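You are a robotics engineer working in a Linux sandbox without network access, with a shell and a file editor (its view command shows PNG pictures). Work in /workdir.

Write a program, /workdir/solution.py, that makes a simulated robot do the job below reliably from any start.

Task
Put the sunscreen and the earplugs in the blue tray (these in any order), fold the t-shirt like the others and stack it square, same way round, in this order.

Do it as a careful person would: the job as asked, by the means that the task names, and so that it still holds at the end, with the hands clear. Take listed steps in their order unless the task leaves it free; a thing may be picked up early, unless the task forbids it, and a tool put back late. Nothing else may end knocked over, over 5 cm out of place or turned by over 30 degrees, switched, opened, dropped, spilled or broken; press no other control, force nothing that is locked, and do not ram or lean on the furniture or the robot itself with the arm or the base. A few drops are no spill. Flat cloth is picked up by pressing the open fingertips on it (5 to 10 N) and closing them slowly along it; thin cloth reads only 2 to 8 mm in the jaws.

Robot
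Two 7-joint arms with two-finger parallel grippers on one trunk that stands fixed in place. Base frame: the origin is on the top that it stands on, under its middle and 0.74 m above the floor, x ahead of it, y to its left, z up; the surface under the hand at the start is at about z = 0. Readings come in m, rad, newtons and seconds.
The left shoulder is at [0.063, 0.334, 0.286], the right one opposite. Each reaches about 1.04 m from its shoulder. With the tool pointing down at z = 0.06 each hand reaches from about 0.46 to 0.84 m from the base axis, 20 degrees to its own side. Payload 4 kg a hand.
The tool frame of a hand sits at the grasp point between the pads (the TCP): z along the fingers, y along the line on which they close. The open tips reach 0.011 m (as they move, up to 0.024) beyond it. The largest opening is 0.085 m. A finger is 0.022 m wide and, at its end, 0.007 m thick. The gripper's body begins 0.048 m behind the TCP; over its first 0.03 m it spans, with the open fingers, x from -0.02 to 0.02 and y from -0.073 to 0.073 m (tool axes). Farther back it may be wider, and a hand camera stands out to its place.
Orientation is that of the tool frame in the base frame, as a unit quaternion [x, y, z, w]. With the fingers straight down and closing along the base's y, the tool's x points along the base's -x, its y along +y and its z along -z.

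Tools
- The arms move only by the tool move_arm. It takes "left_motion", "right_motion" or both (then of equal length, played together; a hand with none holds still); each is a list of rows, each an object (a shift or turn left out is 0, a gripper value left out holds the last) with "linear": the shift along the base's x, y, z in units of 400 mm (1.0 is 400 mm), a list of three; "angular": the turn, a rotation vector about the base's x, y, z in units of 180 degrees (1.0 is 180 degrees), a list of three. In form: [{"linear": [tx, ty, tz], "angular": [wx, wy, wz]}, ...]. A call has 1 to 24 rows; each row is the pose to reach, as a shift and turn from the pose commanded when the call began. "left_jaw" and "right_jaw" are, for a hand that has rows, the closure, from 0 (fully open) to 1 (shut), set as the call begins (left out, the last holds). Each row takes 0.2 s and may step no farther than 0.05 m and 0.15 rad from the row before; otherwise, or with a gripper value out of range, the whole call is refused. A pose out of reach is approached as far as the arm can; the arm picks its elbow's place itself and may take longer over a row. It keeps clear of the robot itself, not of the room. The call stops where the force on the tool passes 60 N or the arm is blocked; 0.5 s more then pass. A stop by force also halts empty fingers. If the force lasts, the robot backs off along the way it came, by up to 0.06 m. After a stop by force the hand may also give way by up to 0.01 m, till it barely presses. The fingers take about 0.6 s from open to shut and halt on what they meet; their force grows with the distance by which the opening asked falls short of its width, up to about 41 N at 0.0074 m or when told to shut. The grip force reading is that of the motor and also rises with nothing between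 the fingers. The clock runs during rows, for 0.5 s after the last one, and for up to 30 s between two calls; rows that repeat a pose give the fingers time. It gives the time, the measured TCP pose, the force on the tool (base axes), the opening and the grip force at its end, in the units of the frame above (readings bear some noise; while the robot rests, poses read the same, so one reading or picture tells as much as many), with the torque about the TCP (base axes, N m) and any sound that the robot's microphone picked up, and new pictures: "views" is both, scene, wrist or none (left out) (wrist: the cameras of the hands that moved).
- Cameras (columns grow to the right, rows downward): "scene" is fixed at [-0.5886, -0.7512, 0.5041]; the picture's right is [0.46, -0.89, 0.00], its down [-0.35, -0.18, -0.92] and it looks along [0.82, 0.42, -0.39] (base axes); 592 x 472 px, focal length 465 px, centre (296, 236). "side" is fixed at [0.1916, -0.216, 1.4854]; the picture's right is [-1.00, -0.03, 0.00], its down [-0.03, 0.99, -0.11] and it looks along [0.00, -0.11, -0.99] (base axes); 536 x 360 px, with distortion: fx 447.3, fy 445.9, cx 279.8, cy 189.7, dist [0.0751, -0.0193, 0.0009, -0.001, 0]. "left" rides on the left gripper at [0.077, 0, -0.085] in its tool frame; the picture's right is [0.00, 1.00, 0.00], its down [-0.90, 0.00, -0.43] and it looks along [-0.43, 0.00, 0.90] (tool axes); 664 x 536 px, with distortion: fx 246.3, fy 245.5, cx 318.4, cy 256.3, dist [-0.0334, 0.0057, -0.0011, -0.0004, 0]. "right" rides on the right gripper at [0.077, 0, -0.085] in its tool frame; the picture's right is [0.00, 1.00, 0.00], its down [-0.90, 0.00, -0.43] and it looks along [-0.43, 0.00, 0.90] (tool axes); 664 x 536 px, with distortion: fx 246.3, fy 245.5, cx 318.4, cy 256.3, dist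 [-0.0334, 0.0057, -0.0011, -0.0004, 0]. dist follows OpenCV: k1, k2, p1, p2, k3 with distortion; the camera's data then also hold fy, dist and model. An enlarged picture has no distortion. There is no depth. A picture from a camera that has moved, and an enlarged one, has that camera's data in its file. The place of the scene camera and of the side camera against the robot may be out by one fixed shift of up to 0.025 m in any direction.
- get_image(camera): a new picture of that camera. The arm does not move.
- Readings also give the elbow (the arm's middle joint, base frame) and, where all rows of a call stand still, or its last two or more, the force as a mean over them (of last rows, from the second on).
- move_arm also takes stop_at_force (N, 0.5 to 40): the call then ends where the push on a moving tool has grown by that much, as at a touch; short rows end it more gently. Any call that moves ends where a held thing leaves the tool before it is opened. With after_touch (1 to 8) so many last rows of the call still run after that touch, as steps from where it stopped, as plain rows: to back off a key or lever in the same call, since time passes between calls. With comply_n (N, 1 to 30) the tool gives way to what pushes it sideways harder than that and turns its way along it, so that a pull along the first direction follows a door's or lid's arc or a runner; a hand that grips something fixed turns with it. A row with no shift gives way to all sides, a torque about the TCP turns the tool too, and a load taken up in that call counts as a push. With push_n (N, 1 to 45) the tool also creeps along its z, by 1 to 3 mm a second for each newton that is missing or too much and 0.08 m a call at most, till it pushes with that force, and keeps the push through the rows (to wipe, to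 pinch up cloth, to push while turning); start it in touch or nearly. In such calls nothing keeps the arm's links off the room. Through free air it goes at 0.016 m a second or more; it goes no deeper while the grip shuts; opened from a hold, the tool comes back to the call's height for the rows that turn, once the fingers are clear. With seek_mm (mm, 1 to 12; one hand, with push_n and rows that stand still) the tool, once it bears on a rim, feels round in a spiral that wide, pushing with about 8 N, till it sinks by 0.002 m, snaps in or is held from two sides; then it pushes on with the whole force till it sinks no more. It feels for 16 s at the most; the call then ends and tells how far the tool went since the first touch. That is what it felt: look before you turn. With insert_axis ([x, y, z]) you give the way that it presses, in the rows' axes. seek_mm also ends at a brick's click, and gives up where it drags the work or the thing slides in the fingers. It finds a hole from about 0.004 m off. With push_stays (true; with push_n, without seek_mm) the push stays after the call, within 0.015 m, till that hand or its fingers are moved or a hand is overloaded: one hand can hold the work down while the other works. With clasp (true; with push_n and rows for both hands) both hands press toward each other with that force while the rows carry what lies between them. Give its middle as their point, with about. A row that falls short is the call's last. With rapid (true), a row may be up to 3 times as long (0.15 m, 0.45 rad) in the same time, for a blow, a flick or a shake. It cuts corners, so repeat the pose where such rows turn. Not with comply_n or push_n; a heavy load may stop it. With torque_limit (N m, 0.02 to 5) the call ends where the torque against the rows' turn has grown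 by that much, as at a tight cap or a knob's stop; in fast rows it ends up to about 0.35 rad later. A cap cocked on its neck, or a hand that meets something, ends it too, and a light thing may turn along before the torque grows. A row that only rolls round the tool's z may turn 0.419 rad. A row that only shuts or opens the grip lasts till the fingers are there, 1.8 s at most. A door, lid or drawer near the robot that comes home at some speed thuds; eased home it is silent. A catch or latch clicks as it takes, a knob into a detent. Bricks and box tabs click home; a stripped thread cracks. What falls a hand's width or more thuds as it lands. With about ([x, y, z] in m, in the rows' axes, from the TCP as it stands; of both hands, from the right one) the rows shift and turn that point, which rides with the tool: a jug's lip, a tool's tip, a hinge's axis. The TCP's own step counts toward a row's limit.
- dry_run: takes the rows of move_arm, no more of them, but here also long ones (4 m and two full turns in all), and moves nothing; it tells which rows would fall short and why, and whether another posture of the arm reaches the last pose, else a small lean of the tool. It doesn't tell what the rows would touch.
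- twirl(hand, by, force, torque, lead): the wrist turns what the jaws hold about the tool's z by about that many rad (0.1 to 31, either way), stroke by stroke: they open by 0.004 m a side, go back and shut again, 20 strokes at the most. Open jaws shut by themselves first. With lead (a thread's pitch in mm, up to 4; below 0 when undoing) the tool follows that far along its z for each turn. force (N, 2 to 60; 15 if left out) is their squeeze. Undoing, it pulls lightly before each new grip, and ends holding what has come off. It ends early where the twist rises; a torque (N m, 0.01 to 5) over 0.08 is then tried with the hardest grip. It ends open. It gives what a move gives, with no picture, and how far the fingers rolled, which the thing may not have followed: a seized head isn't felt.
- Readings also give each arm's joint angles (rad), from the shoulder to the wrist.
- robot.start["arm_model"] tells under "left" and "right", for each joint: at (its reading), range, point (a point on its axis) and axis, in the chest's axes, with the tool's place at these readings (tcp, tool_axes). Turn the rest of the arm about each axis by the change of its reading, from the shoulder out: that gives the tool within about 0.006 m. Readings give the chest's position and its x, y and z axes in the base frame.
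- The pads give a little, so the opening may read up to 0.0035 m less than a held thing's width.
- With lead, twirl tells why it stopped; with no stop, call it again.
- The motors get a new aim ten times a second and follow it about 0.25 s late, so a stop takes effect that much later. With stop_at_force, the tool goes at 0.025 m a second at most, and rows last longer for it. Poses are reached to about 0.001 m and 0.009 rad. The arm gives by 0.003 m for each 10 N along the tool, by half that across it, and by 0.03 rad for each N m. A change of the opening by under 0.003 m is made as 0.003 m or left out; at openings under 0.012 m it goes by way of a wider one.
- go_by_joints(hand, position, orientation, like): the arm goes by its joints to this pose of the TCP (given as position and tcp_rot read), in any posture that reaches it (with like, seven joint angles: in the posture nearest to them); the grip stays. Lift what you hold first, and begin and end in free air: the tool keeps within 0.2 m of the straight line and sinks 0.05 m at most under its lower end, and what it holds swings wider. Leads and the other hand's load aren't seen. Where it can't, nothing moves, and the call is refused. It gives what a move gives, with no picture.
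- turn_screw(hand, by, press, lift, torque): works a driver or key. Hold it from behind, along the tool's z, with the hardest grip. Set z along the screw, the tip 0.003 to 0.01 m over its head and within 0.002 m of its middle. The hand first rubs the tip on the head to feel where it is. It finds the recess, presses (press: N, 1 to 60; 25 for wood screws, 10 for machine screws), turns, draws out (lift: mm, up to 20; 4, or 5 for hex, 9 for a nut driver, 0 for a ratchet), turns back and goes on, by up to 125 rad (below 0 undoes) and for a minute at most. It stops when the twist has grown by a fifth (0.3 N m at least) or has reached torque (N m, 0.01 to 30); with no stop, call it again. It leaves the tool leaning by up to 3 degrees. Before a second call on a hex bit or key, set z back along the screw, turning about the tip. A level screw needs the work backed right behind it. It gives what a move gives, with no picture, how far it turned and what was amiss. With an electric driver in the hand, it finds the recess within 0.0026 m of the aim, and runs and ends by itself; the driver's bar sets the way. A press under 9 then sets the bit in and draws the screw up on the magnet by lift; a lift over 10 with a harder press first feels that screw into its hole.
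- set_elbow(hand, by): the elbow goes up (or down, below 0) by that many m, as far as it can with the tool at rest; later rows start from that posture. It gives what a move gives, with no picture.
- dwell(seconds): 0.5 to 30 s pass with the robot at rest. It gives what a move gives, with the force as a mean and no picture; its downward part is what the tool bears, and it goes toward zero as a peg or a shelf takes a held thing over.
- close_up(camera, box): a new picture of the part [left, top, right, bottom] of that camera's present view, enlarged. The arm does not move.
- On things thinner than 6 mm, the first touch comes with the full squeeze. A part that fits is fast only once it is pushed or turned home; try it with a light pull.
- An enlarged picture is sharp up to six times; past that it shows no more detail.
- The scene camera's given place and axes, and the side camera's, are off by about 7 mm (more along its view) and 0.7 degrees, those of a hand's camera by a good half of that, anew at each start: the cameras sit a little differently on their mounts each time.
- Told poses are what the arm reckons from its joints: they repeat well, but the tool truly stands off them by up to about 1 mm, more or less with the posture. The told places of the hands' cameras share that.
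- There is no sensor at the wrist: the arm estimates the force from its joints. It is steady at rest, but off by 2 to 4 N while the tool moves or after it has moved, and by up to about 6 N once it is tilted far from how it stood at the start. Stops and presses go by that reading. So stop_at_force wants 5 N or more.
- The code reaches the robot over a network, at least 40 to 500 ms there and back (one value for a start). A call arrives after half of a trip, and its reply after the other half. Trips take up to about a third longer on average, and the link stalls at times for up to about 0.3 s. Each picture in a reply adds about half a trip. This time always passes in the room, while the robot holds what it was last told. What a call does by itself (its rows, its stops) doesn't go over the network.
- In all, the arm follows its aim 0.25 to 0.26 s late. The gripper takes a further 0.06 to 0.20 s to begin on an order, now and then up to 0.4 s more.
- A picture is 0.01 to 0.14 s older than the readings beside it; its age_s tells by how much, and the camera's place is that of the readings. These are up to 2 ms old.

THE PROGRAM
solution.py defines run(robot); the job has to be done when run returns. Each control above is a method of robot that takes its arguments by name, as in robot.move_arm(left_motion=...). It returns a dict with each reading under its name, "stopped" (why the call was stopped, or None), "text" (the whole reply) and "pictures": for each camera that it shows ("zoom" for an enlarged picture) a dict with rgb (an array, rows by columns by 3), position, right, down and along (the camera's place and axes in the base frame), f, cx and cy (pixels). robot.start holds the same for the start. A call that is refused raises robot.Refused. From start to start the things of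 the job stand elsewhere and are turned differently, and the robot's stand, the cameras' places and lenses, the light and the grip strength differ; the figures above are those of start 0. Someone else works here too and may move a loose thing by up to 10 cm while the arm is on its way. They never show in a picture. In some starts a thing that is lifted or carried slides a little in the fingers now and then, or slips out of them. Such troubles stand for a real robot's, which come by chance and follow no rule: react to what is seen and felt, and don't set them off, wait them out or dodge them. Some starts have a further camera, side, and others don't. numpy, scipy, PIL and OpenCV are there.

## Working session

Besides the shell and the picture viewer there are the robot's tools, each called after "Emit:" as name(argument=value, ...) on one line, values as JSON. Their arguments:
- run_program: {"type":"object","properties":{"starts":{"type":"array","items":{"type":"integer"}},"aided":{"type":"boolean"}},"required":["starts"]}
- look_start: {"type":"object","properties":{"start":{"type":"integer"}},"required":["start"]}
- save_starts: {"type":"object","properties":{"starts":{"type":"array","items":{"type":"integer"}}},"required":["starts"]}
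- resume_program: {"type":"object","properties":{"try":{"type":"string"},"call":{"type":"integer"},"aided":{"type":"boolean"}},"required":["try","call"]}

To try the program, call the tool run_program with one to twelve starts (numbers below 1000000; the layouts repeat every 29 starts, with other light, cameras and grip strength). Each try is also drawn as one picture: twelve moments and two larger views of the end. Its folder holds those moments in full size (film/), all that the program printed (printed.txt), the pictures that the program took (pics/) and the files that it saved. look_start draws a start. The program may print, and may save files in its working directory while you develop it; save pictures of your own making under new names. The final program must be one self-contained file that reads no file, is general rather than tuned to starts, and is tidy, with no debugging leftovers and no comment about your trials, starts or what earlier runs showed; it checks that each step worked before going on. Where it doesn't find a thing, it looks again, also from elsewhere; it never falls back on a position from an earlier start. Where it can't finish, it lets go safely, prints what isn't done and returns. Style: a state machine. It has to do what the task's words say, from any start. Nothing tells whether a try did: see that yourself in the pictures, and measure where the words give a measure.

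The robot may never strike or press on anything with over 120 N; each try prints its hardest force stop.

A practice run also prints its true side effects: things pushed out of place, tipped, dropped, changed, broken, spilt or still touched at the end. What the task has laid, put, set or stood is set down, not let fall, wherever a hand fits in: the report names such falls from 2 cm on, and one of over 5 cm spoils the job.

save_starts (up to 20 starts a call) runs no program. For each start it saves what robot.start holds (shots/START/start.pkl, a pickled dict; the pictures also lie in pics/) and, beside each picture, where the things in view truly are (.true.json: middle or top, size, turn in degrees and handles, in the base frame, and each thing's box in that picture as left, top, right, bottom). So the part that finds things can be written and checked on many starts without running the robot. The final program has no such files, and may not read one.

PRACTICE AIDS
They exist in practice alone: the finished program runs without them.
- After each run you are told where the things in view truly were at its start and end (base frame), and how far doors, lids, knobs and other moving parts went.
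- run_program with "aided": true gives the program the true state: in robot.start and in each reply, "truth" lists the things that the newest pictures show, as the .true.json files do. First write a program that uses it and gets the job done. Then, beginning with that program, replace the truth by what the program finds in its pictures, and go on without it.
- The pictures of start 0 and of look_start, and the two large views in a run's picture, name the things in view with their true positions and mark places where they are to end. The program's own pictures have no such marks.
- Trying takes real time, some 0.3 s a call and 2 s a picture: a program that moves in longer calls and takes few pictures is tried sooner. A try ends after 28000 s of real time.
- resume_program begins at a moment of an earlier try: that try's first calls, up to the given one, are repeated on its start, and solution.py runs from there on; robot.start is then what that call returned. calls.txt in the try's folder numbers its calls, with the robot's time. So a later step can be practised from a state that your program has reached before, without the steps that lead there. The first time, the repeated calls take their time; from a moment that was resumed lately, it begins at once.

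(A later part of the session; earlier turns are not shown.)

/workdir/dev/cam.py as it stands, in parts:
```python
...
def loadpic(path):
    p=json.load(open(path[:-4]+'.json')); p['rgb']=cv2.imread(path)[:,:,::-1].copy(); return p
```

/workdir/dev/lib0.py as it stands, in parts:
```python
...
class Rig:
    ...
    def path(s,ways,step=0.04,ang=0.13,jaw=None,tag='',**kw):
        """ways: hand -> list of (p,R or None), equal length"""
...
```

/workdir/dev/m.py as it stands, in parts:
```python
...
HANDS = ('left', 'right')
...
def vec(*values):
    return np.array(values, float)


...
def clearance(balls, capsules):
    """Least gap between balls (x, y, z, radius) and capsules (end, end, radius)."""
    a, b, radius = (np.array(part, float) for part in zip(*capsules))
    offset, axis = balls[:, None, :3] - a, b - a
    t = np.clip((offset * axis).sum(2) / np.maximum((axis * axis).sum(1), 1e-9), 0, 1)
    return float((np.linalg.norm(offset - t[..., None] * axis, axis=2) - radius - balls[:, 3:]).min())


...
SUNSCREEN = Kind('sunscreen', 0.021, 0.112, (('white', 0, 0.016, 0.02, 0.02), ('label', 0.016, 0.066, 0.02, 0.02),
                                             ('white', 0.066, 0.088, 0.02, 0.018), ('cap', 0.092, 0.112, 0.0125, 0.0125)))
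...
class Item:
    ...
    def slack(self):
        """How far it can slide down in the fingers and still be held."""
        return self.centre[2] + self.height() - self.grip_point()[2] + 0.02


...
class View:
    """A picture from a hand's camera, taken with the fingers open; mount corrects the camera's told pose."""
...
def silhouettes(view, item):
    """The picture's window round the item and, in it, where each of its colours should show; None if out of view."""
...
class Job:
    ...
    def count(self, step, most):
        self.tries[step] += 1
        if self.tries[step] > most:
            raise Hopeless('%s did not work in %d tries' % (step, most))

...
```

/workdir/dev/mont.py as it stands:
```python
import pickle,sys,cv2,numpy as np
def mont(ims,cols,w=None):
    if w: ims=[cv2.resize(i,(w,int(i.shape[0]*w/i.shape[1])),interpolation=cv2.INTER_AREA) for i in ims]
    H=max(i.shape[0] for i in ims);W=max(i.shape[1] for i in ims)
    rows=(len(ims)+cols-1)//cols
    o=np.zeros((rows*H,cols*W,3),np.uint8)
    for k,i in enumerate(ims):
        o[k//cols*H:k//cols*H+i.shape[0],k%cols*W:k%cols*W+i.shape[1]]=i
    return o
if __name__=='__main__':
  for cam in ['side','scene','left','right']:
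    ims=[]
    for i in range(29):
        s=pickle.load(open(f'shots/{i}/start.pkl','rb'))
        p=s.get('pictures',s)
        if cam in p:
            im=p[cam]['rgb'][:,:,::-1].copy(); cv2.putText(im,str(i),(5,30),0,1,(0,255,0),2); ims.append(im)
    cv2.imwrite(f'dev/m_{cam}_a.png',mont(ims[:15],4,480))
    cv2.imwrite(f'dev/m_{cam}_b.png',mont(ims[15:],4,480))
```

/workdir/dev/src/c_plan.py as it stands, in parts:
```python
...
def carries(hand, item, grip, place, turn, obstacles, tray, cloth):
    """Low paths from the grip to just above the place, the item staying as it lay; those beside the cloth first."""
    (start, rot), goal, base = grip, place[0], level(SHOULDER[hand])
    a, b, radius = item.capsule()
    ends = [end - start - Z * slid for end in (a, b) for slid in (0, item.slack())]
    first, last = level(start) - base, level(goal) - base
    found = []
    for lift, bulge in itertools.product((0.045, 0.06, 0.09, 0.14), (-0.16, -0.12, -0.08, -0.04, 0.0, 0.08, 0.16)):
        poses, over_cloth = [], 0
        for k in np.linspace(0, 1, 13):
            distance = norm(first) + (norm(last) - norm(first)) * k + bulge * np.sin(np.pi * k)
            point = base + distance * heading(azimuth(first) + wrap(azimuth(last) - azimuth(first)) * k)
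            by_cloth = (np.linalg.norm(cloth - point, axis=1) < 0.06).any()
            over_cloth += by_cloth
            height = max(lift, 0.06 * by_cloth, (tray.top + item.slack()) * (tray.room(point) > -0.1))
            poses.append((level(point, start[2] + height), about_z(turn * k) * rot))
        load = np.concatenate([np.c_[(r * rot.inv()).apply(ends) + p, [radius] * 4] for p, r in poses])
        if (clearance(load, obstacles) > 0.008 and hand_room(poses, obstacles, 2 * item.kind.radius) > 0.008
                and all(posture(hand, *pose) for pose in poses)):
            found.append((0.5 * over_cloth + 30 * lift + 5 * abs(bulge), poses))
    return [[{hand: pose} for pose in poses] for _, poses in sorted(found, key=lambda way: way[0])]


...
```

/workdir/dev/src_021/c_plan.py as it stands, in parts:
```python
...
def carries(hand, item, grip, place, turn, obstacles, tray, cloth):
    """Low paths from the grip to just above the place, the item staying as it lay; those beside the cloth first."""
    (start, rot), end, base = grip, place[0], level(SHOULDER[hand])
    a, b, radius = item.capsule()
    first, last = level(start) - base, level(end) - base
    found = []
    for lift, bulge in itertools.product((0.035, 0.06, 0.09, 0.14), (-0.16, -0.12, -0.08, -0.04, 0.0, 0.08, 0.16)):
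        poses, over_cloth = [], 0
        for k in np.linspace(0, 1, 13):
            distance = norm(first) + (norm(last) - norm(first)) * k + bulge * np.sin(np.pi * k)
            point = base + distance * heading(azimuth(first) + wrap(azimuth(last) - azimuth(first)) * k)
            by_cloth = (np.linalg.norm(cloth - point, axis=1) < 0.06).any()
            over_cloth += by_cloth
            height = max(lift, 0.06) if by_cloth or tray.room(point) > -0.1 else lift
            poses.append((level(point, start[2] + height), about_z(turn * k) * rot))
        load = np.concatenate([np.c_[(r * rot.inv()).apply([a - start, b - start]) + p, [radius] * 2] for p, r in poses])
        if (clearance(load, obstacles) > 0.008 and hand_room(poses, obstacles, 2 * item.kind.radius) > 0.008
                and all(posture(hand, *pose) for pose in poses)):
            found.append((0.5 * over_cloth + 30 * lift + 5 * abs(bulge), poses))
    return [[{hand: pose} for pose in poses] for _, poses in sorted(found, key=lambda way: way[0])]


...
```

```bash
cd /workdir/dev && cat > sub.py <<'E'
def sub(p,*pairs):
    t=open(p).read()
    for a,b in pairs:
        assert t.count(a)==1,(p,a,t.count(a)); t=t.replace(a,b)
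    open(p,'w').write(t)
E
python - <<'E'
from sub import sub
sub('src/c_plan.py',
("""    ends = [end - start - Z * slid for end in (a, b) for slid in (0, item.slack())]
""",""),
("""        load = np.concatenate([np.c_[(r * rot.inv()).apply(ends) + p, [radius] * 4] for p, r in poses])
""","""        load = np.concatenate([np.c_[(r * rot.inv()).apply([a - start, b - start]) + p, [radius] * 2] for p, r in poses])
"""),
("""            found.append((0.5 * over_cloth + 30 * lift + 5 * abs(bulge), poses))
""","""            tight = clearance(load - (0, 0, item.slack(), 0), obstacles) < 0
            found.append((0.5 * over_cloth + 1.5 * tight + 30 * lift + 5 * abs(bulge), poses))
"""))
E
python build.py dev m.py a_base b_see c_plan d_job && python tcar.py | grep -E "^(13|18|21|23) |NONE"; python build.py dev ../solution.py a_base b_see c_plan d_job; rm -f lock_*
```

```text
13 s r g0 n7 14,14,14,14,14,14,14,14,14,14,14,14,14 | e r g0 n28 4,4,4,4,4,4,4,4,7,7,7,7,7
18 s r g0 n28 4,6,6,6,6,6,10,10,10,10,10,10,10 | e r g0 n7 14,14,14,14,14,14,14,14,14,14,14,14,14
21 s r g0 n20 4,4,4,6,6,6,6,6,10,10,10,10,10 | e r g0 n23 9,9,9,9,9,9,9,9,9,9,9,9,9
23 s r g0 n21 4,4,4,6,6,6,6,10,10,10,10,10,10 | e r g0 n19 7,7,7,7,7,7,7,7,7,7,7,7,7
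```

Emit:
run_program(starts=[638,639,640,643,645,646,647,649,651,656,659,663], aided=true)

```text
start 638: the program ran to its end; ended at 340 s after 167 calls; force stops 0; side effects: none; picture: runs/022_start638/film.png
truly, at the start (base frame, m): sunscreen middle [0.085, -0.174, 0.056], turned 50.0 degrees; blue tray top [0.44, -0.73, 0.004], turned 90.0 degrees; earplugs middle [0.081, -0.612, 0.023], turned 139.0 degrees; orange t-shirt middle [0.414, -0.278, 0.011], its own corners (two of the hem, then the upper outer ends) [[0.64, -0.563, 0.002], [0.62, -0.086, 0.001], [0.301, 0.089, 0.009], [0.329, -0.6, 0.001]], the middle of its top edge [0.217, -0.243, 0.002], 65% lying open; padlock middle [0.08, -0.47, 0.008], turned -93.0 degrees
truly, at the end (base frame, m): sunscreen middle [0.388, -0.754, 0.06], turned -114.0 degrees; blue tray top [0.44, -0.73, 0.004], turned 90.0 degrees; earplugs middle [0.498, -0.731, 0.027], turned -146.0 degrees; orange t-shirt middle [0.387, 0.318, 0.052], its own corners (two of the hem, then the upper outer ends) [[0.283, 0.252, 0.042], [0.26, 0.37, 0.045], [0.286, 0.321, 0.043], [0.277, 0.349, 0.056]], the middle of its top edge [0.203, 0.287, 0.041], 28% lying open; folded orange t-shirt middle [0.366, 0.308, 0.029], turned 92.0 degrees; folded orange t-shirt middle [0.37, 0.314, 0.01], turned 90.0 degrees; blue tray middle [0.44, -0.73, 0.02], turned 90.0 degrees; padlock middle [0.08, -0.47, 0.008], turned -93.0 degrees
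variant 1 wall 09:52:03
{'tag': 'taper'}
pinch left 7.1 3.6
pinch right 5.5 7.7
held [3.6, 3.6]
strip [0.683 0.259]
pinch left 8.0 7.1
pinch right 8.7 7.1
held [7.7, 7.7]
stack (array([0.004, 0.002]), np.float64(6.0)) [-0.003  0.003  0.369  0.283  0.066]
Done.

start 639: the program ran to its end; ended at 390 s after 180 calls; force stops 0; side effects: none; picture: runs/022_start639/film.png
truly, at the start (base frame, m): sunscreen middle [0.103, 0.07, 0.056], turned 37.0 degrees; blue tray top [0.44, -0.33, 0.004], turned 90.0 degrees; earplugs middle [0.172, -0.163, 0.023], turned 22.0 degrees; orange t-shirt middle [0.417, 0.148, 0.011], its own corners (two of the hem, then the upper outer ends) [[0.656, -0.126, 0.002], [0.614, 0.35, 0.002], [0.287, 0.51, 0.009], [0.347, -0.178, 0.001]], the middle of its top edge [0.218, 0.174, 0.002], 66% lying open; blue tray middle [0.44, -0.33, 0.02], turned 90.0 degrees
truly, at the end (base frame, m): sunscreen middle [0.386, -0.355, 0.06], turned -38.0 degrees; blue tray top [0.44, -0.33, 0.004], turned 90.0 degrees; earplugs middle [0.497, -0.33, 0.027], turned -37.0 degrees; orange t-shirt middle [0.467, 0.706, 0.053], its own corners (two of the hem, then the upper outer ends) [[0.339, 0.64, 0.042], [0.363, 0.769, 0.043], [0.356, 0.687, 0.054], [0.358, 0.71, 0.058]], the middle of its top edge [0.285, 0.747, 0.041], 29% lying open; blue tray middle [0.44, -0.33, 0.02], turned 90.0 degrees
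variant 1 wall 09:52:43
{'tag': 'taper'}
pinch right 6.0 6.1
pinch left 6.2 4.0
held [4.0, 3.2]
strip [0.69  0.257]
pinch right 8.0 7.1
pinch left 8.1 7.6
held [7.1, 6.3]
stack (array([0.002, 0.02 ]), np.float64(-1.0)) [-0.01   0.     0.354  0.294  0.066]
Done.

start 640: the program ran to its end; ended at 416 s after 179 calls; force stops 0; side effects: none; picture: runs/022_start640/film.png
truly, at the start (base frame, m): sunscreen middle [0.059, -0.099, 0.056], turned 32.0 degrees; blue tray top [0.44, -0.43, 0.004], turned 90.0 degrees; earplugs middle [0.18, -0.278, 0.023], turned 151.0 degrees; orange t-shirt middle [0.434, 0.035, 0.011], its own corners (two of the hem, then the upper outer ends) [[0.665, -0.246, 0.002], [0.637, 0.231, 0.001], [0.315, 0.401, 0.009], [0.354, -0.288, 0.001]], the middle of its top edge [0.236, 0.067, 0.002], 65% lying open; blue tray middle [0.44, -0.43, 0.02], turned 90.0 degrees; padlock middle [0.08, -0.17, 0.008], turned -93.0 degrees
truly, at the end (base frame, m): sunscreen middle [0.385, -0.454, 0.06], turned -73.0 degrees; blue tray top [0.44, -0.43, 0.004], turned 90.0 degrees; earplugs middle [0.496, -0.429, 0.027], turned 120.0 degrees; orange t-shirt middle [0.497, 0.637, 0.052], its own corners (two of the hem, then the upper outer ends) [[0.383, 0.533, 0.041], [0.364, 0.702, 0.043], [0.405, 0.619, 0.044], [0.387, 0.638, 0.053]], the middle of its top edge [0.31, 0.642, 0.041], 29% lying open; blue tray middle [0.44, -0.43, 0.02], turned 90.0 degrees; folded orange t-shirt middle [0.478, 0.63, 0.029], turned 93.0 degrees
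variant 0 wall 09:52:26
{'tag': 'even'}
pinch right 6.3 6.3
pinch left 6.2 5.9
held [4.3, 3.3]
strip [0.691 0.263]
pinch right 8.0 6.9
pinch left 8.0 6.3
held [6.3, 5.9]
stack (array([0.001, 0.022]), np.float64(-3.0)) [-0.01  -0.014  0.364  0.284  0.068]
Done.

start 643: the program ran to its end; ended at 363 s after 179 calls; force stops 0; side effects: none; picture: runs/022_start643/film.png
truly, at the start (base frame, m): sunscreen middle [0.047, 0.128, 0.056], turned 22.0 degrees; blue tray top [0.44, -0.33, 0.004], turned 90.0 degrees; earplugs middle [0.224, -0.259, 0.023], turned -135.0 degrees; orange t-shirt middle [0.42, 0.127, 0.011], its own corners (two of the hem, then the upper outer ends) [[0.667, -0.141, 0.002], [0.611, 0.334, 0.001], [0.28, 0.485, 0.009], [0.359, -0.201, 0.001]], the middle of its top edge [0.221, 0.147, 0.002], 65% lying open; blue tray middle [0.44, -0.33, 0.02], turned 90.0 degrees
truly, at the end (base frame, m): sunscreen middle [0.384, -0.354, 0.06], turned -68.0 degrees; blue tray top [0.44, -0.33, 0.004], turned 90.0 degrees; earplugs middle [0.495, -0.328, 0.027], turned -165.0 degrees; orange t-shirt middle [0.463, 0.704, 0.055], its own corners (two of the hem, then the upper outer ends) [[0.355, 0.634, 0.044], [0.356, 0.726, 0.043], [0.376, 0.677, 0.042], [0.353, 0.681, 0.044]], the middle of its top edge [0.271, 0.688, 0.041], 29% lying open; blue tray middle [0.44, -0.33, 0.02], turned 90.0 degrees
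variant 5 wall 09:53:31
{'tag': 'taper'}
pinch right 7.6 4.7
pinch left 5.0 3.1
held [3.1, 4.7]
strip [0.693 0.264]
pinch right 9.3 8.1
pinch left 8.0 7.7
held [7.1, 7.7]
stack (array([0.004, 0.014]), np.float64(0.5)) [-0.007 -0.006  0.359  0.288  0.07 ]
Done.

start 645: the program ran to its end; ended at 337 s after 170 calls; force stops 0; side effects: none; picture: runs/022_start645/film.png
truly, at the start (base frame, m): sunscreen middle [0.125, -0.085, 0.056], turned 172.0 degrees; blue tray top [0.44, -0.68, 0.004], turned 90.0 degrees; earplugs middle [0.071, -0.534, 0.023], turned 156.0 degrees; orange t-shirt middle [0.417, -0.202, 0.011], its own corners (two of the hem, then the upper outer ends) [[0.656, -0.476, 0.002], [0.614, 0.0, 0.002], [0.287, 0.16, 0.009], [0.347, -0.528, 0.001]], the middle of its top edge [0.218, -0.176, 0.002], 66% lying open
truly, at the end (base frame, m): sunscreen middle [0.386, -0.705, 0.06], turned 52.0 degrees; blue tray top [0.44, -0.68, 0.004], turned 90.0 degrees; earplugs middle [0.497, -0.686, 0.027], turned -129.0 degrees; orange t-shirt middle [0.399, 0.375, 0.054], its own corners (two of the hem, then the upper outer ends) [[0.295, 0.285, 0.043], [0.277, 0.426, 0.052], [0.29, 0.377, 0.04], [0.309, 0.365, 0.062]], the middle of its top edge [0.221, 0.339, 0.041], 30% lying open; folded orange t-shirt middle [0.378, 0.366, 0.029], turned 100.0 degrees; folded orange t-shirt middle [0.382, 0.372, 0.01], turned 97.0 degrees; blue tray middle [0.44, -0.68, 0.02], turned 90.0 degrees; padlock middle [0.08, -0.42, 0.008], turned -93.0 degrees
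variant 2 wall 09:52:09
{'tag': 'even'}
pinch left 6.0 4.4
pinch right 6.0 6.1
held [4.0, 5.7]
strip [0.698 0.256]
pinch left 8.0 6.1
pinch right 8.0 6.3
held [5.7, 6.3]
stack (array([0.006, 0.006]), np.float64(1.0)) [0.005 0.008 0.37  0.316 0.066]
Not done: the t-shirt is not square with the pile.

start 646: the program ran to its end; ended at 667 s after 303 calls; force stops 0; side effects: none; picture: runs/022_start646/film.png
truly, at the start (base frame, m): sunscreen middle [0.04, -0.235, 0.056], turned -150.0 degrees; blue tray top [0.39, -0.68, 0.004], turned 90.0 degrees; earplugs middle [0.056, -0.75, 0.023], turned -5.0 degrees; orange t-shirt middle [0.367, -0.202, 0.011], its own corners (two of the hem, then the upper outer ends) [[0.606, -0.477, 0.002], [0.564, -0.001, 0.002], [0.238, 0.16, 0.009], [0.297, -0.528, 0.001]], the middle of its top edge [0.168, -0.176, 0.002], 66% lying open; blue tray middle [0.39, -0.68, 0.02], turned 90.0 degrees
truly, at the end (base frame, m): sunscreen middle [0.333, -0.706, 0.06], turned 134.0 degrees; blue tray top [0.39, -0.68, 0.004], turned 90.0 degrees; earplugs middle [0.056, -0.75, 0.023], turned -5.0 degrees; orange t-shirt middle [0.367, -0.202, 0.011], its own corners (two of the hem, then the upper outer ends) [[0.606, -0.477, 0.002], [0.564, -0.001, 0.002], [0.238, 0.16, 0.009], [0.297, -0.528, 0.001]], the middle of its top edge [0.168, -0.176, 0.002], 66% lying open; blue tray middle [0.39, -0.68, 0.02], turned 90.0 degrees; padlock middle [0.03, -0.42, 0.008], turned -93.0 degrees
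variant 3 wall 09:52:22
{'tag': 'taper'}
Trouble: not found: sunscreen.
Trouble: not found: sunscreen.
Trouble: not found: sunscreen.
Trouble: not found: sunscreen.
Trouble: not found: sunscreen.
Trouble: not found: sunscreen.
Trouble: not found: sunscreen.
Trouble: not found: sunscreen.
Trouble: not found: sunscreen.
Not done: sunscreen not in the tray; earplugs not in the tray; the t-shirt is not folded and stacked.

start 647: the program ran to its end; ended at 373 s after 168 calls; force stops 0; side effects: none; picture: runs/022_start647/film.png
truly, at the start (base frame, m): sunscreen middle [0.12, -0.036, 0.056], turned 177.0 degrees; blue tray top [0.44, -0.73, 0.004], turned 90.0 degrees; earplugs middle [0.13, -0.666, 0.023], turned -28.0 degrees; orange t-shirt middle [0.413, -0.283, 0.011], its own corners (two of the hem, then the upper outer ends) [[0.652, -0.558, 0.002], [0.61, -0.082, 0.001], [0.284, 0.079, 0.009], [0.343, -0.609, 0.001]], the middle of its top edge [0.215, -0.257, 0.002], 65% lying open; folded orange t-shirt middle [0.371, 0.324, 0.029], turned 94.0 degrees; padlock middle [0.08, -0.47, 0.008], turned -93.0 degrees; folded orange t-shirt middle [0.376, 0.33, 0.01], turned 91.0 degrees
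truly, at the end (base frame, m): sunscreen middle [0.388, -0.754, 0.06], turned 57.0 degrees; blue tray top [0.44, -0.73, 0.004], turned 90.0 degrees; earplugs middle [0.499, -0.73, 0.027], turned 31.0 degrees; orange t-shirt middle [0.391, 0.331, 0.053], its own corners (two of the hem, then the upper outer ends) [[0.307, 0.275, 0.043], [0.26, 0.371, 0.043], [0.277, 0.318, 0.041], [0.282, 0.332, 0.056]], the middle of its top edge [0.213, 0.302, 0.041], 30% lying open; folded orange t-shirt middle [0.373, 0.324, 0.029], turned 94.0 degrees; folded orange t-shirt middle [0.377, 0.33, 0.01], turned 91.0 degrees; blue tray middle [0.44, -0.73, 0.02], turned 90.0 degrees; padlock middle [0.08, -0.47, 0.008], turned -93.0 degrees
variant 4 wall 09:52:23
{'tag': 'even'}
pinch left 7.2 3.6
pinch right 5.9 4.4
held [3.2, 4.4]
strip [0.691 0.252]
pinch left 9.5 6.8
pinch right 10.5 7.2
held [5.6, 6.4]
stack (array([0.002, 0.004]), np.float64(4.0)) [-0.001  0.007  0.364  0.319  0.064]
Not done: the t-shirt is not square with the pile.

start 649: the program ran to its end; ended at 316 s after 169 calls; force stops 0; side effects: none; picture: runs/022_start649/film.png
truly, at the start (base frame, m): sunscreen middle [0.17, -0.387, 0.056], turned 78.0 degrees; blue tray top [0.44, -0.73, 0.004], turned 90.0 degrees; earplugs middle [0.107, -0.592, 0.023], turned -154.0 degrees; orange t-shirt middle [0.417, -0.252, 0.011], its own corners (two of the hem, then the upper outer ends) [[0.656, -0.526, 0.002], [0.614, -0.05, 0.002], [0.287, 0.11, 0.009], [0.347, -0.578, 0.001]], the middle of its top edge [0.218, -0.226, 0.002], 66% lying open; padlock middle [0.08, -0.47, 0.008], turned -93.0 degrees
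truly, at the end (base frame, m): sunscreen middle [0.385, -0.758, 0.06], turned 108.0 degrees; blue tray top [0.44, -0.73, 0.004], turned 90.0 degrees; earplugs middle [0.492, -0.733, 0.027], turned -94.0 degrees; orange t-shirt middle [0.468, 0.331, 0.053], its own corners (two of the hem, then the upper outer ends) [[0.366, 0.244, 0.044], [0.347, 0.36, 0.045], [0.374, 0.321, 0.056], [0.371, 0.295, 0.068]], the middle of its top edge [0.284, 0.304, 0.041], 29% lying open; folded orange t-shirt middle [0.439, 0.328, 0.029], turned 96.0 degrees; folded orange t-shirt middle [0.443, 0.334, 0.01], turned 93.0 degrees; blue tray middle [0.44, -0.73, 0.02], turned 90.0 degrees; padlock middle [0.08, -0.47, 0.008], turned -93.0 degrees
variant 5 wall 09:52:55
{'tag': 'taper'}
pinch left 7.1 3.5
pinch right 7.2 5.1
held [3.2, 3.5]
strip [0.69  0.253]
pinch left 8.7 12.0
pinch right 9.6 8.0
held [10.4, 7.7]
stack (array([0.006, 0.006]), np.float64(4.5)) [ 0.002 -0.002  0.359  0.296  0.066]
Done.

start 651: the program ran to its end; ended at 376 s after 179 calls; force stops 0; side effects: none; picture: runs/022_start651/film.png
truly, at the start (base frame, m): sunscreen middle [0.097, 0.027, 0.056], turned 166.0 degrees; blue tray top [0.44, -0.33, 0.004], turned 90.0 degrees; earplugs middle [0.071, -0.159, 0.023], turned -175.0 degrees; orange t-shirt middle [0.433, 0.145, 0.011], its own corners (two of the hem, then the upper outer ends) [[0.667, -0.133, 0.002], [0.634, 0.343, 0.001], [0.31, 0.51, 0.009], [0.357, -0.179, 0.001]], the middle of its top edge [0.235, 0.175, 0.002], 66% lying open; blue tray middle [0.44, -0.33, 0.02], turned 90.0 degrees
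truly, at the end (base frame, m): sunscreen middle [0.385, -0.354, 0.06], turned 91.0 degrees; blue tray top [0.44, -0.33, 0.004], turned 90.0 degrees; earplugs middle [0.495, -0.328, 0.027], turned 140.0 degrees; orange t-shirt middle [0.479, 0.737, 0.054], its own corners (two of the hem, then the upper outer ends) [[0.374, 0.673, 0.044], [0.358, 0.792, 0.042], [0.389, 0.701, 0.045], [0.368, 0.732, 0.045]], the middle of its top edge [0.287, 0.74, 0.041], 29% lying open; blue tray middle [0.44, -0.33, 0.02], turned 90.0 degrees
variant 3 wall 09:53:24
{'tag': 'taper'}
pinch right 6.1 4.0
pinch left 5.0 5.6
held [3.2, 3.5]
strip [0.695 0.26 ]
pinch right 8.1 6.1
pinch left 8.9 6.7
held [6.4, 6.1]
stack (array([-0.004,  0.014]), np.float64(-2.0)) [-0.011  0.003  0.361  0.297  0.064]
Done.

start 656: the program ran to its end; ended at 361 s after 179 calls; force stops 0; side effects: none; picture: runs/022_start656/film.png
truly, at the start (base frame, m): sunscreen middle [0.153, 0.155, 0.056], turned 80.0 degrees; blue tray top [0.44, -0.33, 0.004], turned 90.0 degrees; earplugs middle [0.081, 0.061, 0.023], turned -14.0 degrees; orange t-shirt middle [0.404, 0.13, 0.011], its own corners (two of the hem, then the upper outer ends) [[0.638, -0.149, 0.002], [0.606, 0.328, 0.001], [0.282, 0.495, 0.009], [0.328, -0.194, 0.001]], the middle of its top edge [0.207, 0.16, 0.002], 65% lying open; blue tray middle [0.44, -0.33, 0.02], turned 90.0 degrees
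truly, at the end (base frame, m): sunscreen middle [0.386, -0.354, 0.06], turned 5.0 degrees; blue tray top [0.44, -0.33, 0.004], turned 90.0 degrees; earplugs middle [0.496, -0.33, 0.027], turned -90.0 degrees; orange t-shirt middle [0.423, 0.708, 0.053], its own corners (two of the hem, then the upper outer ends) [[0.306, 0.659, 0.048], [0.316, 0.784, 0.043], [0.327, 0.701, 0.045], [0.324, 0.754, 0.055]], the middle of its top edge [0.232, 0.747, 0.041], 29% lying open; blue tray middle [0.44, -0.33, 0.02], turned 90.0 degrees
variant 2 wall 09:53:23
{'tag': 'even'}
pinch right 6.3 5.1
pinch left 5.0 6.1
held [3.7, 3.7]
strip [0.693 0.25 ]
pinch right 8.0 7.1
pinch left 8.0 8.5
held [8.5, 6.8]
stack (array([-0.004,  0.01 ]), np.float64(-1.5)) [-0.008 -0.003  0.366  0.293  0.062]
Done.

start 659: the program ran to its end; ended at 430 s after 207 calls; force stops 0; side effects: none; picture: runs/022_start659/film.png
truly, at the start (base frame, m): sunscreen middle [0.046, 0.141, 0.056], turned -161.0 degrees; blue tray top [0.44, -0.33, 0.004], turned 90.0 degrees; earplugs middle [0.191, -0.084, 0.023], turned 29.0 degrees; orange t-shirt middle [0.43, 0.137, 0.011], its own corners (two of the hem, then the upper outer ends) [[0.659, -0.146, 0.002], [0.635, 0.331, 0.001], [0.315, 0.504, 0.009], [0.348, -0.185, 0.001]], the middle of its top edge [0.233, 0.171, 0.002], 65% lying open; blue tray middle [0.44, -0.33, 0.02], turned 90.0 degrees
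truly, at the end (base frame, m): sunscreen middle [0.389, -0.353, 0.06], turned 109.0 degrees; blue tray top [0.44, -0.33, 0.004], turned 90.0 degrees; earplugs middle [0.5, -0.331, 0.027], turned -30.0 degrees; orange t-shirt middle [0.428, 0.728, 0.053], its own corners (two of the hem, then the upper outer ends) [[0.308, 0.638, 0.041], [0.321, 0.764, 0.044], [0.343, 0.696, 0.041], [0.316, 0.71, 0.065]], the middle of its top edge [0.24, 0.739, 0.041], 29% lying open; blue tray middle [0.44, -0.33, 0.02], turned 90.0 degrees; padlock middle [0.08, -0.07, 0.008], turned -93.0 degrees
variant 4 wall 09:53:31
{'tag': 'even'}
pinch right 6.3 6.0
pinch left 5.9 6.9
held [5.6, 3.6]
strip [0.692 0.25 ]
pinch right 9.0 7.1
pinch left 9.2 6.9
held [7.1, 6.9]
stack (array([0.007, 0.014]), np.float64(-3.5)) [ 0.003 -0.004  0.364  0.298  0.064]
Done.

start 663: the program ran to its end; ended at 315 s after 167 calls; force stops 0; side effects: none; picture: runs/022_start663/film.png
truly, at the start (base frame, m): sunscreen middle [0.072, -0.633, 0.056], turned -28.0 degrees; blue tray top [0.39, -0.78, 0.004], turned 90.0 degrees; earplugs middle [0.072, -0.723, 0.023], turned 24.0 degrees; orange t-shirt middle [0.375, -0.318, 0.011], its own corners (two of the hem, then the upper outer ends) [[0.613, -0.593, 0.002], [0.572, -0.117, 0.001], [0.246, 0.044, 0.009], [0.304, -0.644, 0.001]], the middle of its top edge [0.177, -0.292, 0.002], 65% lying open; blue tray middle [0.39, -0.78, 0.02], turned 90.0 degrees; folded orange t-shirt middle [0.338, 0.236, 0.029], turned 95.0 degrees; folded orange t-shirt middle [0.343, 0.242, 0.01], turned 92.0 degrees
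truly, at the end (base frame, m): sunscreen middle [0.335, -0.806, 0.06], turned 2.0 degrees; blue tray top [0.39, -0.78, 0.004], turned 90.0 degrees; earplugs middle [0.445, -0.78, 0.027], turned 99.0 degrees; orange t-shirt middle [0.351, 0.241, 0.051], its own corners (two of the hem, then the upper outer ends) [[0.234, 0.183, 0.044], [0.221, 0.278, 0.044], [0.243, 0.23, 0.043], [0.244, 0.282, 0.057]], the middle of its top edge [0.163, 0.221, 0.041], 28% lying open; folded orange t-shirt middle [0.339, 0.236, 0.029], turned 95.0 degrees; folded orange t-shirt middle [0.344, 0.242, 0.01], turned 92.0 degrees; blue tray middle [0.39, -0.78, 0.02], turned 90.0 degrees; padlock middle [0.03, -0.52, 0.008], turned -93.0 degrees
variant 0 wall 09:51:55
{'tag': 'even'}
pinch left 6.3 4.0
pinch right 5.0 4.3
held [4.0, 4.8]
strip [0.687 0.248]
pinch left 8.9 7.2
pinch right 9.5 7.2
held [6.7, 7.9]
stack (array([-0.012,  0.01 ]), np.float64(1.5)) [-0.013  0.     0.363  0.291  0.062]
Done.
```

```bash
cd /workdir/dev && grep -n "item \|STATE\|calibrate" /workdir/runs/022_start646/log.txt | cut -c1-220 | head -16; ls /workdir/runs/022_start646/pics | grep png | head -40 | tr '\n' ' '; cat v.py tcal.py tit.py
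```

```text
2:      STATE survey
11:      calibrate 474 [0.46, 1.1] [0.8, -0.2, -2.0, 0.3, -0.1, 0.7, -0.6, 0.0, 0.8, 0.3, -0.4, -0.3]
12:      item sunscreen [([0.04, -0.234, 0.056], np.True_, 0.82), ([0.044, -0.232, 0.062], np.True_, 0.81), ([0.022, -0.242, 0.021], 180, 0.35), ([0.026, -0.236, 0.025], -174, 0.36)]
13:      item earplugs [([0.057, -0.748, 0.023], np.True_, 0.94), ([0.057, -0.749, 0.022], np.True_, 0.94), ([0.055, -0.749, 0.026], 42, 0.85), ([0.054, -0.749, 0.026], 42, 0.85)]
15:      STATE stow
37:      STATE survey
46:      item sunscreen [([0.333, -0.705, 0.059], np.True_, 0.44), ([0.332, -0.706, 0.058], np.True_, 0.44), ([0.038, -0.749, 0.021], 148, 0.24), ([0.041, -0.747, 0.021], 146, 0.24)]
47:      item earplugs [([0.057, -0.748, 0.023], np.True_, 0.94), ([0.057, -0.748, 0.023], np.True_, 0.94), ([0.055, -0.749, 0.026], 43, 0.85), ([0.054, -0.749, 0.026], 42, 0.85)]
56:      item sunscreen [([0.333, -0.705, 0.059], np.True_, 0.5), ([0.333, -0.704, 0.06], np.True_, 0.5), ([0.337, -0.698, 0.021], 40, 0.31), ([0.345, -0.692, 0.021], 46, 0.32)]
57:      item earplugs [([0.057, -0.749, 0.023], np.True_, 0.94), ([0.056, -0.749, 0.022], np.True_, 0.94), ([0.055, -0.749, 0.026], 42, 0.83), ([0.054, -0.75, 0.025], 42, 0.84)]
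61:      STATE survey
70:      item sunscreen [([0.33, -0.707, 0.056], np.True_, 0.43), ([0.332, -0.705, 0.06], np.True_, 0.43), ([0.04, -0.745, 0.021], 140, 0.24), ([0.038, -0.75, 0.021], 157, 0.24)]
71:      item earplugs [([0.057, -0.749, 0.023], np.True_, 0.94), ([0.056, -0.749, 0.023], np.True_, 0.93), ([0.054, -0.749, 0.026], 45, 0.84), ([0.054, -0.749, 0.026], 42, 0.85)]
80:      item sunscreen [([0.332, -0.706, 0.058], np.True_, 0.51), ([0.333, -0.705, 0.06], np.True_, 0.52), ([0.343, -0.691, 0.02], 46, 0.33), ([0.345, -0.692, 0.021], 43, 0.32)]
81:      item earplugs [([0.057, -0.749, 0.023], np.True_, 0.94), ([0.057, -0.749, 0.023], np.True_, 0.93), ([0.054, -0.749, 0.026], 45, 0.82), ([0.053, -0.749, 0.026], 42, 0.82)]
85:      STATE survey
000_left.png 000_right.png 000_scene.png 000_side.png 006_left.png 007_right.png 010_left.png 011_right.png 013_left.png 014_right.png 017_left.png 018_right.png 026_right.png 029_right.png 031_right.png 048_left.png 049_right.png 052_left.png 053_right.png 055_left.png 056_right.png 059_left.png 060_right.png 065_left.png 066_right.png 069_left.png 070_right.png 072_left.png 073_right.png 076_left.png 077_right.png 085_left.png 086_right.png 088_left.png 089_right.png 092_left.png 093_right.png 095_left.png 096_right.png 101_left.png import sys,glob,cv2
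sys.path.insert(0,'/workdir/dev')
from mont import mont
# usage: v.py cols width crop|- dir:num,num ...
cols,w,crop=int(sys.argv[1]),int(sys.argv[2]),sys.argv[3]; ims=[]
for a in sys.argv[4:]:
    d,ns=a.split(':'); run,s=d.split('_')
    for n in ns.split(','):
        for f in sorted(glob.glob(f'/workdir/runs/{run}_start{s}/pics/{int(n):03d}_*.png')):
            im=cv2.imread(f)
            if crop!='-': l,t,r,b=map(int,crop.split(',')); im=im[t:b,l:r]
            im=cv2.resize(im,(w,int(im.shape[0]*w/im.shape[1])),interpolation=cv2.INTER_AREA)
            cv2.putText(im,f's{s} {f.split("/")[-1][:-4]}',(5,15),0,0.5,(0,255,0),1); ims.append(im)
cv2.imwrite('/workdir/dev/o.png',mont(ims,cols))
import sys,glob,time; sys.path.insert(0,'/workdir/dev')
import m; from m import *; import cam; from mont import mont
m.note=print
def load(d,lo=2,hi=10,mounts=None):
    fs=sorted(glob.glob(d+'/pics/*_left.png')+glob.glob(d+'/pics/*_right.png'))[lo:hi]
    return [View(h:=('left' if 'left' in f else 'right'),cam.loadpic(f),mounts[h] if mounts else np.zeros(6)) for f in fs]
if __name__=='__main__':
  import pickle; M={}
  for d in sorted(glob.glob('/workdir/runs/011_*')):
    t0=time.time(); vs=load(d); M[d]=calibrate(vs); print(d,round(time.time()-t0,1))
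  pickle.dump(M,open('/workdir/dev/mounts.pkl','wb'))
  ims=[]
  for v in vs[4:6]:
    im=v.rgb[:,:,::-1].copy(); im[~v.free]//=2; im[~v.free,1]+=40; ims.append(im)
  cv2.imwrite('/workdir/dev/o.png',mont(ims,2))
from tcal import *
import pickle
m.note=lambda *a: None
M=pickle.load(open('/workdir/dev/mounts.pkl','rb'))
for d in sorted(M):
    vs=load(d,10,40,mounts=M[d]); tr=eval([l for l in open(d+'/log.txt') if "{'" in l][0]); out=[]
    for v in vs:
        s=find_item(SUNSCREEN,[v]); e=find_item(EARPLUGS,[v],s); o=''
        for it in (s,e):
            if it is None: o+='- '; continue
            dd=it.centre-tr[it.kind.name]
            o+=(f'{dd[0]*1000:.0f},{dd[1]*1000:.0f}' if norm(dd)<0.03 else f'@{it.centre[0]:.3f},{it.centre[1]:.3f}')+f'{"" if it.stands() else "L"}({it.score:.2f}) '
        out.append(o)
    print(d[-7:],'| '.join(out))
```

```bash
cd /workdir/dev && cat > tdet.py <<'E'
import sys,glob,re; sys.path.insert(0,'/workdir/dev')
import m,cam; from m import *; from mont import mont
from builtins import print
m.note=lambda *a: None
def mounts(d):
    g=re.search(r'calibrate .*\] (\[.*\])',open(d+'/log.txt').read())
    return dict(zip(HANDS,(np.array(eval(g.group(1)))*np.tile([0.004]*3+[0.007]*3,2)).reshape(2,6)))
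def views(d,nums):
    M=mounts(d); out=[]
    for n in nums:
        f=glob.glob(d+f'/pics/{n:03d}_*.png')[0]; h='left' if 'left' in f else 'right'; out.append(View(h,cam.loadpic(f),M[h]))
    return out
if __name__=='__main__':
    d='/workdir/runs/022_start646'; vs=views(d,[48,49,52,53,55,56,59,60,65,66,69,70,72,73,76,77]); it=Item(SUNSCREEN,vec(0.333,-0.706,0.06),Z); ims=[]
    for v in vs:
        s=silhouettes(v,it)
        if not s: continue
        w,sh=s; rgb=v.rgb[w][:,:,::-1]; mk=np.zeros_like(rgb); dr=np.zeros_like(rgb)
        for c,col in (('white',(200,200,200)),('label',(0,255,255)),('blue',(160,0,0)),('cap',(255,160,0))):
            mk[v.masks[c][w]]=col
            if c in sh: dr[sh[c]]=col
        print(v.hand,{c:(int((sh[c]&v.masks['blue' if c=='cap' else c][w]).sum()),int(sh[c].sum()),int((v.masks[c][w]&v.free[w]&~sh[c]).sum())) for c in sh})
        ims.append(cv2.resize(np.hstack([rgb,mk,dr]),(600,200),interpolation=cv2.INTER_NEAREST))
    cv2.imwrite('o.png',mont(ims,2))
E
python tdet.py
```

```text
right {'cap': (224, 242, 4), 'label': (59, 210, 0), 'white': (310, 311, 997)}
right {'cap': (223, 317, 32), 'label': (25, 493, 0), 'white': (528, 536, 2701)}
right {'cap': (0, 0, 0), 'label': (0, 0, 0), 'white': (0, 0, 0)}
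left {'cap': (0, 0, 0), 'label': (0, 0, 0), 'white': (0, 0, 0)}
right {'cap': (596, 630, 5), 'label': (6, 210, 3), 'white': (542, 581, 912)}
right {'cap': (365, 377, 0), 'label': (114, 253, 2), 'white': (388, 440, 325)}
right {'cap': (232, 242, 2), 'label': (114, 275, 1), 'white': (336, 349, 1111)}
right {'cap': (395, 515, 44), 'label': (56, 758, 1), 'white': (834, 847, 5679)}
right {'cap': (418, 476, 65), 'label': (48, 586, 9), 'white': (683, 711, 3540)}
```

View /workdir/dev/o.png

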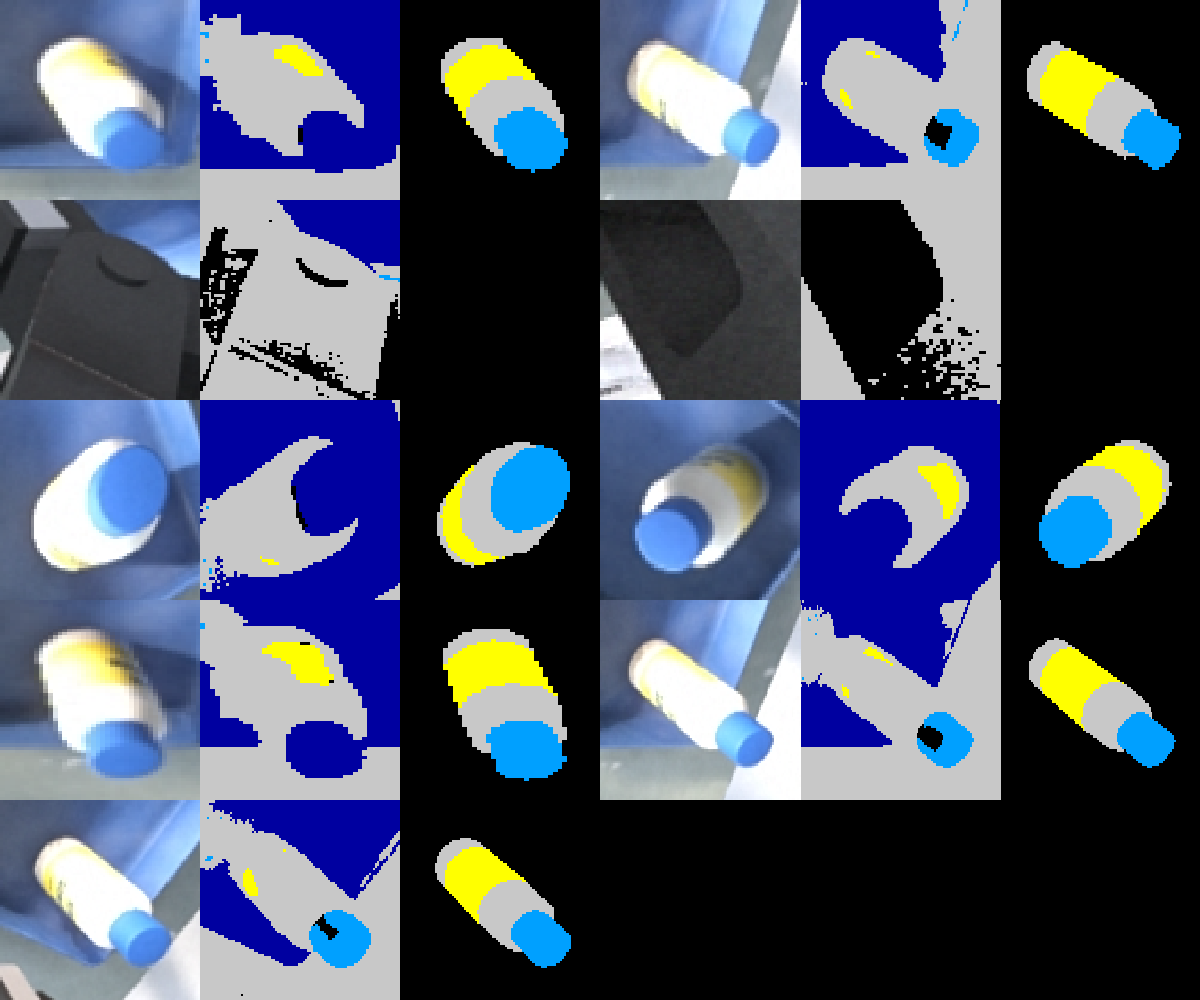

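Emit:
save_starts(starts=[1000,1001,1002,1003,1004,1005,1006,1007,1008,1009,1010,1011,1012,1013,1014,1015,1016,1017,1018,1019])

```text
shots/1000: start.pkl, pics/000_scene.true.json, pics/000_right.true.json, pics/000_left.true.json, pics/000_side.true.json
shots/1001: start.pkl, pics/000_scene.true.json, pics/000_right.true.json, pics/000_left.true.json, pics/000_side.true.json
shots/1002: start.pkl, pics/000_scene.true.json, pics/000_right.true.json, pics/000_left.true.json, pics/000_side.true.json
shots/1003: start.pkl, pics/000_scene.true.json, pics/000_right.true.json, pics/000_left.true.json, pics/000_side.true.json
shots/1004: start.pkl, pics/000_scene.true.json, pics/000_right.true.json, pics/000_left.true.json, pics/000_side.true.json
shots/1005: start.pkl, pics/000_scene.true.json, pics/000_right.true.json, pics/000_left.true.json, pics/000_side.true.json
shots/1006: start.pkl, pics/000_scene.true.json, pics/000_right.true.json, pics/000_left.true.json, pics/000_side.true.json
shots/1007: start.pkl, pics/000_scene.true.json, pics/000_right.true.json, pics/000_left.true.json, pics/000_side.true.json
shots/1008: start.pkl, pics/000_scene.true.json, pics/000_right.true.json, pics/000_left.true.json, pics/000_side.true.json
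shots/1009: start.pkl, pics/000_scene.true.json, pics/000_right.true.json, pics/000_left.true.json, pics/000_side.true.json
shots/1010: start.pkl, pics/000_scene.true.json, pics/000_right.true.json, pics/000_left.true.json, pics/000_side.true.json
shots/1011: start.pkl, pics/000_scene.true.json, pics/000_right.true.json, pics/000_left.true.json, pics/000_side.true.json
shots/1012: start.pkl, pics/000_scene.true.json, pics/000_right.true.json, pics/000_left.true.json, pics/000_side.true.json
shots/1013: start.pkl, pics/000_scene.true.json, pics/000_right.true.json, pics/000_left.true.json, pics/000_side.true.json
shots/1014: start.pkl, pics/000_scene.true.json, pics/000_right.true.json, pics/000_left.true.json, pics/000_side.true.json
shots/1015: start.pkl, pics/000_scene.true.json, pics/000_right.true.json, pics/000_left.true.json, pics/000_side.true.json
shots/1016: start.pkl, pics/000_scene.true.json, pics/000_right.true.json, pics/000_left.true.json, pics/000_side.true.json
shots/1017: start.pkl, pics/000_scene.true.json, pics/000_right.true.json, pics/000_left.true.json, pics/000_side.true.json
shots/1018: start.pkl, pics/000_scene.true.json, pics/000_right.true.json, pics/000_left.true.json, pics/000_side.true.json
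shots/1019: start.pkl, pics/000_scene.true.json, pics/000_right.true.json, pics/000_left.true.json, pics/000_side.true.json
```

```bash
cd /workdir/dev && python tz.py 022; python st.py 022 4 0.0012; ls /workdir/shots | wc -l; ls /workdir/shots/0/pics
```

```text
022
A even           s640  shL  158 z 40 shR -133 z 46 | fold  129 -124 x 186 161 | neck -166   22 | top 80 open 0.29 r6.9 l6.3
A even           s656  shL  145 z 47 shR -134 z 40 | fold  123 -130 x 193 174 | neck -170   10 | top 80 open 0.29 r7.1 l8.5
A even           s659  shL  164 z 32 shR -120 z 51 | fold  114 -135 x 186 152 | neck -166   23 | top 78 open 0.29 r7.1 l6.9
A taper          s639  shL  154 z 38 shR -120 z 46 | fold  113 -123 x 186 162 | neck -165   18 | top 80 open 0.29 r7.1 l7.6
A taper          s643  shL  144 z 34 shR -145 z 41 | fold  127 -127 x 179 170 | neck -174   11 | top 85 open 0.28 r8.1 l7.7
A taper          s651  shL  163 z 31 shR -138 z 47 | fold  120 -124 x 186 169 | neck -170   17 | top 85 open 0.29 r6.1 l6.7
B even           s645  shL  159 z 54 shR -142 z 48 | fold  128 -121 x 179 192 | neck -159    1 | top 77 open 0.30 l6.1 r6.3
B even           s647  shL  138 z 51 shR -157 z 36 | fold  136 -120 x 172 182 | neck -161  -11 | top 79 open 0.30 l6.8 r7.2
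B even           s663  shL  148 z 36 shR -143 z 39 | fold  127 -121 x 168 169 | neck -177    0 | top 72 open 0.28 l7.2 r7.2
B taper          s638  shL  132 z 44 shR -138 z 40 | fold  139 -113 x 176 187 | neck -164  -15 | top 83 open 0.28 l7.1 r7.1
B taper          s649  shL  140 z 47 shR -150 z 52 | fold  135 -115 x 181 192 | neck -157   -8 | top 81 open 0.29 l12.0 r8.0
49
000_left.json
000_left.png
000_left.true.json
000_right.json
000_right.png
000_right.true.json
000_scene.json
000_scene.png
000_scene.true.json
000_side.json
000_side.png
000_side.true.json
```

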